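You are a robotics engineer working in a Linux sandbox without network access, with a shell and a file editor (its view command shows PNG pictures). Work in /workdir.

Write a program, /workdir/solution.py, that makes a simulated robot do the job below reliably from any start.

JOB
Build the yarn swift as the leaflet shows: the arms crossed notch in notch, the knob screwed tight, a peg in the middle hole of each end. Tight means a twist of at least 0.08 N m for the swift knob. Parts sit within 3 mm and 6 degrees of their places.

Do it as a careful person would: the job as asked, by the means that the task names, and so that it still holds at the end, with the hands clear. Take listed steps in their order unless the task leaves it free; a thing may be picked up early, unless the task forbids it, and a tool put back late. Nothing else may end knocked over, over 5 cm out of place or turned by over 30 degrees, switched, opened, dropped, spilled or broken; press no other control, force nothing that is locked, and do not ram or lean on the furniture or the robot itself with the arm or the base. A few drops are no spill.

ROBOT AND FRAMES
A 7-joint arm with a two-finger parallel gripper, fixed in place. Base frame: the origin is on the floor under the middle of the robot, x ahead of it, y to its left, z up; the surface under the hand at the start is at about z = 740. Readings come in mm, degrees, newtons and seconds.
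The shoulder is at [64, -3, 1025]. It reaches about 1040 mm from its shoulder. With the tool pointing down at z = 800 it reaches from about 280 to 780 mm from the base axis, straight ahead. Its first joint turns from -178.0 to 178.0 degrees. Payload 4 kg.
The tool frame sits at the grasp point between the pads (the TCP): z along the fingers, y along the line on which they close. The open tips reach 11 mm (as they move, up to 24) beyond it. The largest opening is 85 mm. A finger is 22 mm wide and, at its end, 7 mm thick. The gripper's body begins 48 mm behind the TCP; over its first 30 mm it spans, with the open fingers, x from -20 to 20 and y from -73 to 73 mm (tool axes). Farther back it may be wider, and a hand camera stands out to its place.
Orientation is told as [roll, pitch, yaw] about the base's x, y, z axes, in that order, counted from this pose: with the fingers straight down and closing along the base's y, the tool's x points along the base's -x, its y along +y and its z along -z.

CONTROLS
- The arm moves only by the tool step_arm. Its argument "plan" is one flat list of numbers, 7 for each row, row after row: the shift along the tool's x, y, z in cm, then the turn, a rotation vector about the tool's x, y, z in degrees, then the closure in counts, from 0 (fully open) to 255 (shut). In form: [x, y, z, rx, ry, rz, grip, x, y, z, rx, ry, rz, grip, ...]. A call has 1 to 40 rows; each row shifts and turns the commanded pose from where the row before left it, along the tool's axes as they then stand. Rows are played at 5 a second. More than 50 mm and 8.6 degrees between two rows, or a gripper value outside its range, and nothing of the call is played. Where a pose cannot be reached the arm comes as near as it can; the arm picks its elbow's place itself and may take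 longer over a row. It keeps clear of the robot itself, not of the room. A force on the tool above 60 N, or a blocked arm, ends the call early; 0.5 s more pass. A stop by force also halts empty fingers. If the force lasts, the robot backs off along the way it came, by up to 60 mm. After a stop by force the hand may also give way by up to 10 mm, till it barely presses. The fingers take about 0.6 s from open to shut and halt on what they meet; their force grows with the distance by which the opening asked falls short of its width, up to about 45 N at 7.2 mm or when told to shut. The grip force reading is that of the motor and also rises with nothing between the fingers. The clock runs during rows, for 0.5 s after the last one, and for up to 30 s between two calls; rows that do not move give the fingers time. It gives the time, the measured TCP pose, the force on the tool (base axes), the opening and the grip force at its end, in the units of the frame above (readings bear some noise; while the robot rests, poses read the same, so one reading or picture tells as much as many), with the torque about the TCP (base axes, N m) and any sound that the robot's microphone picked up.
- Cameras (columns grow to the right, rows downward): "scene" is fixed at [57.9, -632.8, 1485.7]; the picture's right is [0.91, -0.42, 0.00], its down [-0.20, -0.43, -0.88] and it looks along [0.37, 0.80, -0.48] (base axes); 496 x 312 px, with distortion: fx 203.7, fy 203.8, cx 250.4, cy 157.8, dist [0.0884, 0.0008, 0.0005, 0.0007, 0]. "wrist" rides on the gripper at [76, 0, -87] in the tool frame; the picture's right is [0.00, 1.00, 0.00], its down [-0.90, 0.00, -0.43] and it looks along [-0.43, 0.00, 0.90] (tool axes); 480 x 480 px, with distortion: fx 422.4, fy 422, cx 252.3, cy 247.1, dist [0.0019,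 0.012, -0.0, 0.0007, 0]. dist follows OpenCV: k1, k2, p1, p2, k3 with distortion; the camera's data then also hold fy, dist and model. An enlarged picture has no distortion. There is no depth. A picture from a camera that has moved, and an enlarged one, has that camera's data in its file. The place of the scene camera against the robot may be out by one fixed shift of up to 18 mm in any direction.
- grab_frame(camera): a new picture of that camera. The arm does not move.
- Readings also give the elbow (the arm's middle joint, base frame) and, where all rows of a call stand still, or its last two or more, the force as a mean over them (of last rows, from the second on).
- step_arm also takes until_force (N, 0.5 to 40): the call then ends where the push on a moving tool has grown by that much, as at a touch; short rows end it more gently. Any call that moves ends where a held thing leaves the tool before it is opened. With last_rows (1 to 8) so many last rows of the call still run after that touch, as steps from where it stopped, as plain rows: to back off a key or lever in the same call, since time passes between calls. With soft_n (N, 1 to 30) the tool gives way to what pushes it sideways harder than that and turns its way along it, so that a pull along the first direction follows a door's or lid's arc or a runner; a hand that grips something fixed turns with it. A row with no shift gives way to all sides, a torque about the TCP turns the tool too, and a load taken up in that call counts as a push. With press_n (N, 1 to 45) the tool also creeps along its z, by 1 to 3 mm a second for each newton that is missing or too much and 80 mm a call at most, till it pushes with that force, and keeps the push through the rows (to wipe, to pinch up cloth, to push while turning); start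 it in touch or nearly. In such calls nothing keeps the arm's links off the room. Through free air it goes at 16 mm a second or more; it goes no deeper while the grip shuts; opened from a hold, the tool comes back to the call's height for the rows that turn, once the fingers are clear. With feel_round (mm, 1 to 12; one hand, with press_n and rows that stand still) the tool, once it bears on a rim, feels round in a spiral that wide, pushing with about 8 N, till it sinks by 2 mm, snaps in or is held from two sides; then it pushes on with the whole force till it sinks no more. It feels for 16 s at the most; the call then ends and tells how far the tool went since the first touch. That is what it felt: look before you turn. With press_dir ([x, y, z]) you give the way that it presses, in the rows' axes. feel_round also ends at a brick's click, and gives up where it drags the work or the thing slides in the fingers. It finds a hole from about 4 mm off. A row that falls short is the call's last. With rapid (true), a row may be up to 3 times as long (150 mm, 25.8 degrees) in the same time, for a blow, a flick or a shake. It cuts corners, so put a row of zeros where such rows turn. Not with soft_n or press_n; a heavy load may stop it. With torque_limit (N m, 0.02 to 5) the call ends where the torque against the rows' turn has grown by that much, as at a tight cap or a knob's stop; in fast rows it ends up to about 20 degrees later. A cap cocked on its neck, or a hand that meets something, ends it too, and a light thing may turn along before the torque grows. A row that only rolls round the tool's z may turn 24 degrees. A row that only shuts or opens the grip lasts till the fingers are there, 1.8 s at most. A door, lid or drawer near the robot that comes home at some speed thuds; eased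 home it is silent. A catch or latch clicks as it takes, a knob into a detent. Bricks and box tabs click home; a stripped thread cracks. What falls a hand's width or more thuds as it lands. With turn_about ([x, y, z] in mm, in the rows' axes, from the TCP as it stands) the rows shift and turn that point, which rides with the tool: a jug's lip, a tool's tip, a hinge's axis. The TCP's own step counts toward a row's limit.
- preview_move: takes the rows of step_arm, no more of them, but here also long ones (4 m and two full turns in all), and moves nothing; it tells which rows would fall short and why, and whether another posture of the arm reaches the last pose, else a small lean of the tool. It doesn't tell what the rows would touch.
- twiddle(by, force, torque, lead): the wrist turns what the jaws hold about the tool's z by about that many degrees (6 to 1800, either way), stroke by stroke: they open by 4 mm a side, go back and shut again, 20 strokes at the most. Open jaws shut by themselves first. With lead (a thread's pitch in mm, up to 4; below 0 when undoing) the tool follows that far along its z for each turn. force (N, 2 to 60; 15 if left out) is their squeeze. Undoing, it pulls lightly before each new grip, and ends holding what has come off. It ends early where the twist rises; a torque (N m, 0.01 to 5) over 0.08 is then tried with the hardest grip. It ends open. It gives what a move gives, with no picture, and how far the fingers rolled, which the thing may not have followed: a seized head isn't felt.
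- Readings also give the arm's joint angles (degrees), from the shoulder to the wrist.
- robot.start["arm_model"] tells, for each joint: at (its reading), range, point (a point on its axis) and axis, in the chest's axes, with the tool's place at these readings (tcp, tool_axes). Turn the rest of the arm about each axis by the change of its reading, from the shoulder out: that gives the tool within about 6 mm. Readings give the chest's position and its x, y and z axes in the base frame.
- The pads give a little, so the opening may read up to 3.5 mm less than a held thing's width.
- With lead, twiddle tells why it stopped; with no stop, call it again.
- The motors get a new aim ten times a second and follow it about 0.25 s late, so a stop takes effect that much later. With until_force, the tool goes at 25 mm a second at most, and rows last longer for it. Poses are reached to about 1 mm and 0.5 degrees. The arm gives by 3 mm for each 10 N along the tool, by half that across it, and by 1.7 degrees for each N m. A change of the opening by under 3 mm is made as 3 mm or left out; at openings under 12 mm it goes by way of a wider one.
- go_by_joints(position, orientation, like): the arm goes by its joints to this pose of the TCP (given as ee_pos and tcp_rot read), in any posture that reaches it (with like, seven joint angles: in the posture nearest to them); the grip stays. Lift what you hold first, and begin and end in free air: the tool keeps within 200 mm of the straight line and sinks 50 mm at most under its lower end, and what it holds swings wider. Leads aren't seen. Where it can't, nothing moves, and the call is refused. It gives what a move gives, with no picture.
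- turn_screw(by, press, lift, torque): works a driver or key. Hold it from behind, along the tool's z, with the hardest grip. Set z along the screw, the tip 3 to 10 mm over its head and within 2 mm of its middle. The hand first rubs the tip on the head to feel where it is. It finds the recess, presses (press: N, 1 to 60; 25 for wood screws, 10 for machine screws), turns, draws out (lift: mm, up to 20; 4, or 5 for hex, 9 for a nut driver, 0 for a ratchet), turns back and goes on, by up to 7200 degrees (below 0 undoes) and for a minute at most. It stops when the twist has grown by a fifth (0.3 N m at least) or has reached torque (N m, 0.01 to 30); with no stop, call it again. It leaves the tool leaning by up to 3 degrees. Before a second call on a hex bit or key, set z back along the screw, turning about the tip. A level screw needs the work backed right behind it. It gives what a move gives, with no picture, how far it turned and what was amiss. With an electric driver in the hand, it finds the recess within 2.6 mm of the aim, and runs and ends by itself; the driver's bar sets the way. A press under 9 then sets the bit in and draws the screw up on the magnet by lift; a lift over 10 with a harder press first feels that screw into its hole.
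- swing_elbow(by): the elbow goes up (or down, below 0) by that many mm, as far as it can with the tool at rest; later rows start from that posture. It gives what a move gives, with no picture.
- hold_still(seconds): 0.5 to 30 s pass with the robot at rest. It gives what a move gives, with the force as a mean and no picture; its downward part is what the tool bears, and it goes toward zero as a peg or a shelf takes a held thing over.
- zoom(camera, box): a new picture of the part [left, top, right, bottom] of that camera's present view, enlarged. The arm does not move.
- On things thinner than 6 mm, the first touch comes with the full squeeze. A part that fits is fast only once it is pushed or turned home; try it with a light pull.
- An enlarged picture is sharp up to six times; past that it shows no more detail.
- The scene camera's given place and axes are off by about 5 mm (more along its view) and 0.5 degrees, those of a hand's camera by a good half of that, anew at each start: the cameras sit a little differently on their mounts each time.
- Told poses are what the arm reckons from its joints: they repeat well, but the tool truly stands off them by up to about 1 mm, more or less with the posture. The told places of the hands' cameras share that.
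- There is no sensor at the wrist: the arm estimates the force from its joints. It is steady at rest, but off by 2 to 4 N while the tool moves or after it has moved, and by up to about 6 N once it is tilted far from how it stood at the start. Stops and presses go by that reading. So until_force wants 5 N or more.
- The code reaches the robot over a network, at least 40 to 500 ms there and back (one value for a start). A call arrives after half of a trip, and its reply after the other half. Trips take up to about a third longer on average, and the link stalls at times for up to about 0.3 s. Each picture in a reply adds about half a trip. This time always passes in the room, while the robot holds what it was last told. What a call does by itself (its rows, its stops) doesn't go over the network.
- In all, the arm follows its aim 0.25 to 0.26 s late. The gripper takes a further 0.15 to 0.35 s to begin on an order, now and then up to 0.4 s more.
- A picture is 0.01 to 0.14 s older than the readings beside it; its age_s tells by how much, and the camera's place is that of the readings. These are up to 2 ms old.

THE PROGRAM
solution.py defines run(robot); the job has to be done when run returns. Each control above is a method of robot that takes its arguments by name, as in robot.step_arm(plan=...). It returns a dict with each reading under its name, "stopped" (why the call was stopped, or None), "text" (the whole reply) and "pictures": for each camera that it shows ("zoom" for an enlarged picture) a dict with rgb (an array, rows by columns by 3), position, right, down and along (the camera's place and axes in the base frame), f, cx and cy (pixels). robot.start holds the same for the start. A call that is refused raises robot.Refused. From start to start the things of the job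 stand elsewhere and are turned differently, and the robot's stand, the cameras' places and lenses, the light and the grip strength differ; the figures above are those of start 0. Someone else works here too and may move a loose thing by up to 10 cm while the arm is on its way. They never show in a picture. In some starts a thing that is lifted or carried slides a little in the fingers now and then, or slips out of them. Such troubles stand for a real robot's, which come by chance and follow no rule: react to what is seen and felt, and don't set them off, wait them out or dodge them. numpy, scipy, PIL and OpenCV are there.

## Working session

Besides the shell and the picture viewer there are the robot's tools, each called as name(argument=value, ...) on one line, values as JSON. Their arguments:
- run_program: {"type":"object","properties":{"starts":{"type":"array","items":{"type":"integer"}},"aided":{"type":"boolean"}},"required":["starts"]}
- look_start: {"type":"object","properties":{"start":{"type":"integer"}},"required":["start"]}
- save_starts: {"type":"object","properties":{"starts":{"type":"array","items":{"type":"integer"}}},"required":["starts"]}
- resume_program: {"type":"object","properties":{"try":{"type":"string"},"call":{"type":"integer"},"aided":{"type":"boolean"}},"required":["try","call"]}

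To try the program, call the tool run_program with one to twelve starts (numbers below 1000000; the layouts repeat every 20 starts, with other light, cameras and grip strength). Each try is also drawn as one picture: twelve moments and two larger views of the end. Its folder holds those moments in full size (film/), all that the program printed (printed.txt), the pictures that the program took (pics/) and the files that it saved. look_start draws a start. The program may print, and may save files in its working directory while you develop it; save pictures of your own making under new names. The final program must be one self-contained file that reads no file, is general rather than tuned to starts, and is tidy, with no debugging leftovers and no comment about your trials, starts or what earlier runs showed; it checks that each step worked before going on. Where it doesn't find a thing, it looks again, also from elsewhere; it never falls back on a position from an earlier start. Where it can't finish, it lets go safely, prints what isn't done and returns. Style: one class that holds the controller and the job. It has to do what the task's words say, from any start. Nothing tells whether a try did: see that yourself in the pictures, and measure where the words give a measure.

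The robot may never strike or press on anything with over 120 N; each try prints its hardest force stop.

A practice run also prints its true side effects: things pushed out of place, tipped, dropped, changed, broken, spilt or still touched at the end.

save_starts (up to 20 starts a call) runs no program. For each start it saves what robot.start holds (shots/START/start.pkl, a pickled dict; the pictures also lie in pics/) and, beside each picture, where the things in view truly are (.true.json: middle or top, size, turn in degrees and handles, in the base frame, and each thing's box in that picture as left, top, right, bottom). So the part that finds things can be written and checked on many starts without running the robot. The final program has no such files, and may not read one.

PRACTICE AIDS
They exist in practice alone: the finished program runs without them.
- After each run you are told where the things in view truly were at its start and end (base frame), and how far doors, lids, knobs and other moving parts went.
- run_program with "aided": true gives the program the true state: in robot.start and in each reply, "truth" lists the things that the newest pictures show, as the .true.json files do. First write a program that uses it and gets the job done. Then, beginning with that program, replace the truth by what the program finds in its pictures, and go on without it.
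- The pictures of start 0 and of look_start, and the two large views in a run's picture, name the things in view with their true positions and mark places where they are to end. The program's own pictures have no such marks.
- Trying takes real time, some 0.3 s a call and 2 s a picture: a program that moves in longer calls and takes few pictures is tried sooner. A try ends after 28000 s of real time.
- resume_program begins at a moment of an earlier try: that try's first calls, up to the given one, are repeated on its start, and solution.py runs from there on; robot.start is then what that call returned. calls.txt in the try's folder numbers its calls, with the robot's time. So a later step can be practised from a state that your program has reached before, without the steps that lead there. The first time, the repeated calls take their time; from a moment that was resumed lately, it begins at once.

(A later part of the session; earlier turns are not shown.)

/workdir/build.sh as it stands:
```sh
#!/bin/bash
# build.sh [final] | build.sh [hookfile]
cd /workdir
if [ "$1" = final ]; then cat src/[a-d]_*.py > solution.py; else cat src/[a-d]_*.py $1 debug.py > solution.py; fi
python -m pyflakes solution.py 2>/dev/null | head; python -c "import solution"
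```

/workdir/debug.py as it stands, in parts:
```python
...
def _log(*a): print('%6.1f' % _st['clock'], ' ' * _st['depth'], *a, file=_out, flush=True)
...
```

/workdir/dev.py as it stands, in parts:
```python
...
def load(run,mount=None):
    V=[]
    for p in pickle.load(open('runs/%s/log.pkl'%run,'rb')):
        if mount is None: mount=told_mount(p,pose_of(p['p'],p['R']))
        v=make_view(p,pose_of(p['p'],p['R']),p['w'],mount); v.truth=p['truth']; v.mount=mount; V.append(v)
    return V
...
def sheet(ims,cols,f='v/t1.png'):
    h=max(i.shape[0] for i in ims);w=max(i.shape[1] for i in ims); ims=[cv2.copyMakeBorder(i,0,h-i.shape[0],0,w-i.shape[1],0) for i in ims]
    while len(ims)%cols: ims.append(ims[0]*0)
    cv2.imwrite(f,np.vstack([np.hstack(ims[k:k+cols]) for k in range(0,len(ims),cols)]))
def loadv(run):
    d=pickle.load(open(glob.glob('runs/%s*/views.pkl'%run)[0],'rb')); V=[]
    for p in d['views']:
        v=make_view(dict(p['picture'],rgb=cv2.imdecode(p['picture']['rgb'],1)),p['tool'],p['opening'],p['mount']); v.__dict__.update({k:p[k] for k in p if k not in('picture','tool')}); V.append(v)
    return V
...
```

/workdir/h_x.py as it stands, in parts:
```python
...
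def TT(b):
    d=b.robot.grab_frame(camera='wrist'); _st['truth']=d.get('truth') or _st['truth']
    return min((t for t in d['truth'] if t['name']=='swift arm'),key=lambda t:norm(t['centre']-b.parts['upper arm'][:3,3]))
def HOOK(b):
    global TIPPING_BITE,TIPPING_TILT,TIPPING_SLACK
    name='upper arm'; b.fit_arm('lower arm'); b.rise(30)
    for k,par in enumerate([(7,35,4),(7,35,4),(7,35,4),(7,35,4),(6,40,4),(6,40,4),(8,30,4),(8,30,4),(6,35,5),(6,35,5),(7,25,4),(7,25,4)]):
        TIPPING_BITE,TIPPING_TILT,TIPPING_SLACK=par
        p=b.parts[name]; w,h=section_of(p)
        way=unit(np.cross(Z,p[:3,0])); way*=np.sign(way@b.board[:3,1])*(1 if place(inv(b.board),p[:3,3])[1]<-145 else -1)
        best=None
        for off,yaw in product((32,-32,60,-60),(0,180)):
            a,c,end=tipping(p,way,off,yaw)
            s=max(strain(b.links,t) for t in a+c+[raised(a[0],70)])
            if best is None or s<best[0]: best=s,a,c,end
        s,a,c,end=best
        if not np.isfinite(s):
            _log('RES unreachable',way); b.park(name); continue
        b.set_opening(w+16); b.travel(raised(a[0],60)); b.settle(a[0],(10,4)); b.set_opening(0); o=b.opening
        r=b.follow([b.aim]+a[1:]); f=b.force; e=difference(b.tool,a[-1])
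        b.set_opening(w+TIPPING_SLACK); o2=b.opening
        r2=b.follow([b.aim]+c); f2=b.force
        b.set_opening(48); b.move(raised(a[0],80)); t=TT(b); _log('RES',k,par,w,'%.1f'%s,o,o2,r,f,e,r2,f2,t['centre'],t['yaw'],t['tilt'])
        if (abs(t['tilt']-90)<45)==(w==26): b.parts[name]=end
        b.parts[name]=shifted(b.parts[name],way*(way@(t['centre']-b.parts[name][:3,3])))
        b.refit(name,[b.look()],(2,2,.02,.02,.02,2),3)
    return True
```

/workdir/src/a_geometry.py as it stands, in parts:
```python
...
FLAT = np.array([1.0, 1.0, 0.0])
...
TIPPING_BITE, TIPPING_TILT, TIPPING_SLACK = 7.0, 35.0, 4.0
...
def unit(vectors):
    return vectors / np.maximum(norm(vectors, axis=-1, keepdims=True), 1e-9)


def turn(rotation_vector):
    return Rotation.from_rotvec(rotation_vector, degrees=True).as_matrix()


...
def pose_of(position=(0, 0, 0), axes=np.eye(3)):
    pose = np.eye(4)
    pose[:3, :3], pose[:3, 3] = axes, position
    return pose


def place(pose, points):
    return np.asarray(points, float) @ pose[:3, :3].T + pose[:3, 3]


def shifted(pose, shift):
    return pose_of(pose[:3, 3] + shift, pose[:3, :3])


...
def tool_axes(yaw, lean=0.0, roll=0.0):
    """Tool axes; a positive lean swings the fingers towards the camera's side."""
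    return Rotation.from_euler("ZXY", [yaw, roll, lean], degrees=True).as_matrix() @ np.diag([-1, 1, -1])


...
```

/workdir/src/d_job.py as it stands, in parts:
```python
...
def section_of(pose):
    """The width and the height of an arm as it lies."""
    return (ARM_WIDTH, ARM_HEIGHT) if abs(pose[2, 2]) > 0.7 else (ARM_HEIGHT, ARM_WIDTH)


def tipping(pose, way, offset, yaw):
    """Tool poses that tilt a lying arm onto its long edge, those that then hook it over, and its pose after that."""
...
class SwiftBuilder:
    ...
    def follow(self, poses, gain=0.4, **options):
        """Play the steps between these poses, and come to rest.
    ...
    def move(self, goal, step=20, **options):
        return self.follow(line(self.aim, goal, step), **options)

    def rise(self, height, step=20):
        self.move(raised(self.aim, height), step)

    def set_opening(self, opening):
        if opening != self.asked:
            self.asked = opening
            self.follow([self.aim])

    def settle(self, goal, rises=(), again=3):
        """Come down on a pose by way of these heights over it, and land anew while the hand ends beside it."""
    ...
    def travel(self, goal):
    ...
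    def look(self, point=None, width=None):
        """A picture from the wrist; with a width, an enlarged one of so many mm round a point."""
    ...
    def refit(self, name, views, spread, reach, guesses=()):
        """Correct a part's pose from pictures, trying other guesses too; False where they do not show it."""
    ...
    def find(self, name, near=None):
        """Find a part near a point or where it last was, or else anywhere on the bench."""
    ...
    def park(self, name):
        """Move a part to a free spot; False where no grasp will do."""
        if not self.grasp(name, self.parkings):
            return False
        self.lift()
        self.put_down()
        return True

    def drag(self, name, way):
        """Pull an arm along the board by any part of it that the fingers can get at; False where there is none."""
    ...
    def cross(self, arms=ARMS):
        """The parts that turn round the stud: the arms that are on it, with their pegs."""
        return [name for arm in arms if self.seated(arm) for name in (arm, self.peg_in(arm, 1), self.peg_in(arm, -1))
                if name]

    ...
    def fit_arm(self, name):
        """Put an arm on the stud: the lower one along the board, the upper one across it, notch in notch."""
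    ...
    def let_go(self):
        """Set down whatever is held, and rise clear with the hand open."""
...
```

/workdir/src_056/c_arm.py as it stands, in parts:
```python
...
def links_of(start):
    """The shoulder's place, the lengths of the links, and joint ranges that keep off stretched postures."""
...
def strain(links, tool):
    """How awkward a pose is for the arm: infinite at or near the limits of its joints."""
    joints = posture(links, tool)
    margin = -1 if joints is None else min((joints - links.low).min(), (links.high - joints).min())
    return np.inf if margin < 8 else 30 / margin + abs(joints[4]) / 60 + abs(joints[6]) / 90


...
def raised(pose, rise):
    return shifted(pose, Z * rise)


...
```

resume_program(try="051_start15", call=37, aided=true)

```text
start 15: the program ran to its end; ended at 108 s after 13 calls; force stops 0; side effects: none; picture: runs/057_start15/film.png
truly, at the start (base frame, mm): swift arm middle [360.0, 162.0, 758.0], turned -45.0 degrees; swift arm middle [400.0, 202.0, 758.0], turned -45.0 degrees; swift peg middle [261.0, 410.0, 802.0], turned -45.0 degrees; swift peg middle [218.0, 452.0, 802.0], turned -45.0 degrees; swift peg middle [310.0, 459.0, 802.0], turned -45.0 degrees; swift peg middle [268.0, 501.0, 802.0], turned -45.0 degrees; swift knob middle [684.0, 52.0, 762.0], turned 111.0 degrees; swift foot middle [480.0, 282.0, 785.0], turned -45.0 degrees; yarn swift project board middle [455.0, 258.0, 752.0], turned -45.0 degrees; yarn swift leaflet middle [690.0, 530.0, 873.0], turned -42.0 degrees
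truly, at the end (base frame, mm): swift arm middle [359.0, 163.0, 758.0], turned -45.0 degrees; swift arm middle [400.0, 202.0, 758.0], turned -45.0 degrees; swift peg middle [261.0, 410.0, 802.0], turned -45.0 degrees; swift peg middle [218.0, 452.0, 802.0], turned -45.0 degrees; swift peg middle [310.0, 459.0, 802.0], turned -45.0 degrees; swift peg middle [268.0, 501.0, 802.0], turned -45.0 degrees; swift knob middle [684.0, 52.0, 762.0], turned 111.0 degrees; yarn swift project board middle [455.0, 258.0, 752.0], turned -45.0 degrees; swift foot middle [480.0, 282.0, 785.0], turned -45.0 degrees
CRASH
```

```bash
cd /workdir && grep "RES\|!!" runs/057*/log.txt | cut -c1-250 | head -20
```

```text
 107.7    !! feel_to RuntimeError('the lower arm slipped out of the fingers') 
```

```bash
cd /workdir && python - <<'E'
s=open('h_x.py').read()
s=s.replace("name='upper arm'; b.fit_arm('lower arm'); b.rise(30)","""name='upper arm'
    try: b.fit_arm('lower arm')
    except RuntimeError:
        b.let_go(); b.find('lower arm'); b.fit_arm('lower arm')
    b.rise(30)""")
open('h_x.py','w').write(s)
E
./build.sh "state.py h_x.py"
```

```text
(no output)
```

resume_program(try="051_start15", call=37, aided=true)

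```text
start 15: the program ran to its end; ended at 443 s after 262 calls; force stops 0; side effects: none; picture: runs/058_start15/film.png
truly, at the start (base frame, mm): swift arm middle [360.0, 162.0, 758.0], turned -45.0 degrees; swift arm middle [400.0, 202.0, 758.0], turned -45.0 degrees; swift peg middle [261.0, 410.0, 802.0], turned -45.0 degrees; swift peg middle [218.0, 452.0, 802.0], turned -45.0 degrees; swift peg middle [310.0, 459.0, 802.0], turned -45.0 degrees; swift peg middle [268.0, 501.0, 802.0], turned -45.0 degrees; swift knob middle [684.0, 52.0, 762.0], turned 111.0 degrees; swift foot middle [480.0, 282.0, 785.0], turned -45.0 degrees; yarn swift project board middle [455.0, 258.0, 752.0], turned -45.0 degrees; yarn swift leaflet middle [690.0, 530.0, 873.0], turned -42.0 degrees
truly, at the end (base frame, mm): swift arm middle [480.0, 283.0, 798.0], turned -45.0 degrees; swift arm middle [434.0, 166.0, 758.0], turned -45.0 degrees; swift peg middle [261.0, 410.0, 802.0], turned -45.0 degrees; swift peg middle [218.0, 452.0, 802.0], turned -45.0 degrees; swift peg middle [310.0, 459.0, 802.0], turned -45.0 degrees; swift peg middle [268.0, 501.0, 802.0], turned -45.0 degrees; swift knob middle [684.0, 52.0, 762.0], turned 111.0 degrees; yarn swift project board middle [455.0, 258.0, 752.0], turned -45.0 degrees; swift foot middle [480.0, 282.0, 785.0], turned -45.0 degrees; yarn swift leaflet middle [690.0, 530.0, 873.0], turned -42.0 degrees
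```

```bash
cd /workdir && grep "RES\|!!" runs/058*/log.txt | cut -c1-250 | head -20
```

```text
 128.1  RES unreachable [-0.71 -0.71  0.  ]
 159.0  RES unreachable [-0.71 -0.71  0.  ]
 188.2  RES unreachable [-0.71 -0.71  0.  ]
 215.0  RES unreachable [-0.71 -0.71  0.  ]
 239.7  RES unreachable [-0.71 -0.7   0.  ]
 265.1  RES unreachable [-0.71 -0.7   0.  ]
 290.6  RES unreachable [-0.71 -0.7   0.  ]
 318.8  RES unreachable [-0.71 -0.7   0.  ]
 342.4  RES unreachable [-0.71 -0.7   0.  ]
 367.1  RES unreachable [-0.71 -0.7   0.  ]
 392.6  RES unreachable [-0.71 -0.71  0.  ]
 417.7  RES unreachable [-0.71 -0.71  0.  ]
```

```bash
cd /workdir && cat > t8.py <<'E'
import pickle,json,glob,numpy as np
exec(open('src/a_geometry.py').read()); exec(open('src/c_arm.py').read())
np.set_printoptions(precision=0,suppress=True,linewidth=200)
st=pickle.load(open(f'shots/1/start.pkl','rb')); L=links_of(st)
for sx,sy in ((-97,-496),(-47,-547),(-147,-597),(3,-646)):
  B=pose_of(axes=turn(Z*-45)); B=shifted(B,(L.shoulder-place(B,(sx,sy,0)))*FLAT+Z*749)
  for sg in (1,-1):
    print((sx,sy),'toward robot' if sg>0 else 'away',end=': ')
    for y in (-100,-120,-150,-180):
      out=[]
      for x in (-70,0,70,140):
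        m=0
        for beta in range(10,60,5):
          P=B@pose_of((x,y,9),turn(X*sg*beta))
          if any(np.isfinite(strain(L,T)) and np.isfinite(strain(L,raised(T,20))) for T in [P@pose_of(Z*24,tool_axes(yaw)) for yaw in (0,180)]): m=beta
          else: break
        out.append(m)
      print(y,out,end=' ')
    print()
E
python t8.py 2>&1 | cut -c1-360
```

```text
(-97, -496) toward robot: -100 [0, 0, 10, 40] -120 [0, 0, 10, 35] -150 [0, 0, 0, 30] -180 [0, 0, 0, 10] 
(-97, -496) away: -100 [50, 50, 50, 45] -120 [55, 55, 50, 50] -150 [55, 55, 55, 55] -180 [55, 55, 55, 55] 
(-47, -547) toward robot: -100 [10, 10, 10, 15] -120 [10, 10, 10, 15] -150 [0, 0, 10, 10] -180 [0, 0, 0, 10] 
(-47, -547) away: -100 [45, 40, 40, 40] -120 [45, 45, 45, 45] -150 [50, 50, 50, 45] -180 [55, 55, 55, 50] 
(-147, -597) toward robot: -100 [15, 15, 20, 55] -120 [10, 15, 20, 55] -150 [10, 10, 15, 55] -180 [10, 10, 15, 55] 
(-147, -597) away: -100 [35, 35, 30, 25] -120 [40, 35, 35, 30] -150 [40, 40, 40, 35] -180 [45, 45, 45, 40] 
(3, -646) toward robot: -100 [15, 15, 15, 20] -120 [15, 15, 15, 15] -150 [15, 10, 15, 15] -180 [10, 10, 10, 15] 
(3, -646) away: -100 [30, 30, 30, 25] -120 [30, 30, 30, 30] -150 [35, 35, 35, 35] -180 [40, 40, 40, 40] 
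```

```bash
cd /workdir && python - <<'E'
s=open('h_x.py').read()
s=s.replace("""        p=b.parts[name]; w,h=section_of(p)
""","""        if place(inv(b.board),b.parts[name][:3,3])[1]>-140: b.drag(name,-b.board[:3,1])
        p=b.parts[name]; w,h=section_of(p)
""").replace("*(1 if place(inv(b.board),p[:3,3])[1]<-145 else -1)","").replace("; b.park(name); continue","; break")
s=s.replace("def HOOK(b):","def HOOK(b):\n    b.look_round=lambda:None")
open('h_x.py','w').write(s)
E
./build.sh "state.py h_x.py"
```

```text
(no output)
```

resume_program(try="051_start15", call=37, aided=true)

```text
start 15: the program ran to its end; ended at 414 s after 206 calls; force stops 0; side effects: none; picture: runs/059_start15/film.png
truly, at the start (base frame, mm): swift arm middle [360.0, 162.0, 758.0], turned -45.0 degrees; swift arm middle [400.0, 202.0, 758.0], turned -45.0 degrees; swift peg middle [261.0, 410.0, 802.0], turned -45.0 degrees; swift peg middle [218.0, 452.0, 802.0], turned -45.0 degrees; swift peg middle [310.0, 459.0, 802.0], turned -45.0 degrees; swift peg middle [268.0, 501.0, 802.0], turned -45.0 degrees; swift knob middle [684.0, 52.0, 762.0], turned 111.0 degrees; swift foot middle [480.0, 282.0, 785.0], turned -45.0 degrees; yarn swift project board middle [455.0, 258.0, 752.0], turned -45.0 degrees; yarn swift leaflet middle [690.0, 530.0, 873.0], turned -42.0 degrees
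truly, at the end (base frame, mm): swift arm middle [480.0, 283.0, 798.0], turned -15.0 degrees; swift arm middle [368.0, 169.0, 758.0], turned -47.0 degrees; swift peg middle [261.0, 410.0, 802.0], turned -45.0 degrees; swift peg middle [218.0, 452.0, 802.0], turned -45.0 degrees; swift peg middle [310.0, 459.0, 802.0], turned -45.0 degrees; swift peg middle [268.0, 501.0, 802.0], turned -45.0 degrees; swift knob middle [684.0, 52.0, 762.0], turned 111.0 degrees; yarn swift project board middle [455.0, 258.0, 752.0], turned -45.0 degrees; swift foot middle [480.0, 282.0, 785.0], turned -45.0 degrees
```

```bash
cd /workdir && grep "RES\|!!" runs/059*/log.txt | cut -c1-250 | head -20
```

```text
 185.5  RES 0 (7, 35, 4) 26.0 2.2 26.1 29.9 None [0.4, 1.8, -0.9] [-0.17 -0.37  0.12 -0.07 -0.21 -0.14] None [-2.1, 0.0, 1.2] [371.0, 174.0, 758.0] -45.0 180
 205.2  RES 1 (7, 35, 4) 26.0 2.2 26.1 29.9 None [0.5, -0.5, -1.5] [ 0.42  0.18  0.13  0.07 -0.21 -0.01] None [0.3, -1.0, -0.6] [371.0, 174.0, 758.0] -45.0 180
 228.9  RES 2 (7, 35, 4) 26.0 2.2 26.1 29.9 None [-0.3, -0.5, -0.6] [-0.34 -0.16 -0.07 -0.35 -0.07 -0.26] None [-1.4, 1.2, 1.1] [371.0, 174.0, 758.0] -46.0 180
 248.7  RES 3 (7, 35, 4) 26.0 2.2 26.1 29.9 None [-1.5, -0.9, -0.5] [ 0.28  0.46  0.33 -0.14  0.   -0.04] None [-1.1, 0.7, 0.3] [371.0, 174.0, 758.0] -46.0 180
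 268.7  RES 4 (6, 40, 4) 26.0 2.3 26.1 29.9 stopped in row 7: the held thing left the tool; the commanded pose is now the measured one [-0.2, 0.7, 1.0] [-3.18 -2.43  1.89  3.89 -4.31  0.09] None [1.6, 2.4, -0.3] [370.0, 172.0, 758.0] -46.0 180
 290.2  RES 5 (6, 40, 4) 26.0 2.3 26.1 29.9 None [2.3, -0.3, -2.5] [-0.31  0.21  0.59  0.13 -0.29  0.04] None [0.8, 0.9, -2.6] [369.0, 171.0, 758.0] -46.0 180
 310.0  RES 6 (8, 30, 4) 26.0 2.2 26.1 29.9 None [-1.6, 2.6, 0.5] [ 0.25 -0.36  0.14 -0.   -0.   -0.3 ] None [-1.3, 1.6, -1.0] [369.0, 171.0, 758.0] -47.0 180
 330.9  RES 7 (8, 30, 4) 26.0 2.2 26.1 29.9 None [-1.7, 0.6, -0.6] [-0.09  0.31  0.24 -0.35  0.08  0.17] None [-0.1, 0.8, -0.1] [368.0, 170.0, 758.0] -47.0 180
 351.8  RES 8 (6, 35, 5) 26.0 2.2 26.1 31.3 None [-1.3, 2.6, 1.6] [-0.29  0.49 -0.19  0.14 -0.15 -0.06] None [0.0, 0.4, 0.1] [368.0, 170.0, 758.0] -47.0 180
 371.3  RES 9 (6, 35, 5) 26.0 2.2 26.1 31.3 None [-0.9, 0.8, -1.8] [-0.26 -0.06  0.31 -0.07 -0.07 -0.25] None [-1.8, -0.5, 1.9] [368.0, 170.0, 758.0] -47.0 180
 390.6  RES 10 (7, 25, 4) 26.0 2.2 26.1 29.9 None [-1.2, 0.9, -3.1] [ 0.52 -0.2  -0.11 -0.36 -0.05 -0.06] None [-1.0, 0.3, 0.3] [368.0, 169.0, 758.0] -48.0 180
 414.1  RES 11 (7, 25, 4) 26.0 2.2 26.1 29.9 None [1.0, -0.6, -1.6] [ 0.2  -0.03 -0.11 -0.28  0.01  0.34] None [-0.3, 0.1, 1.2] [368.0, 169.0, 758.0] -47.0 180
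```

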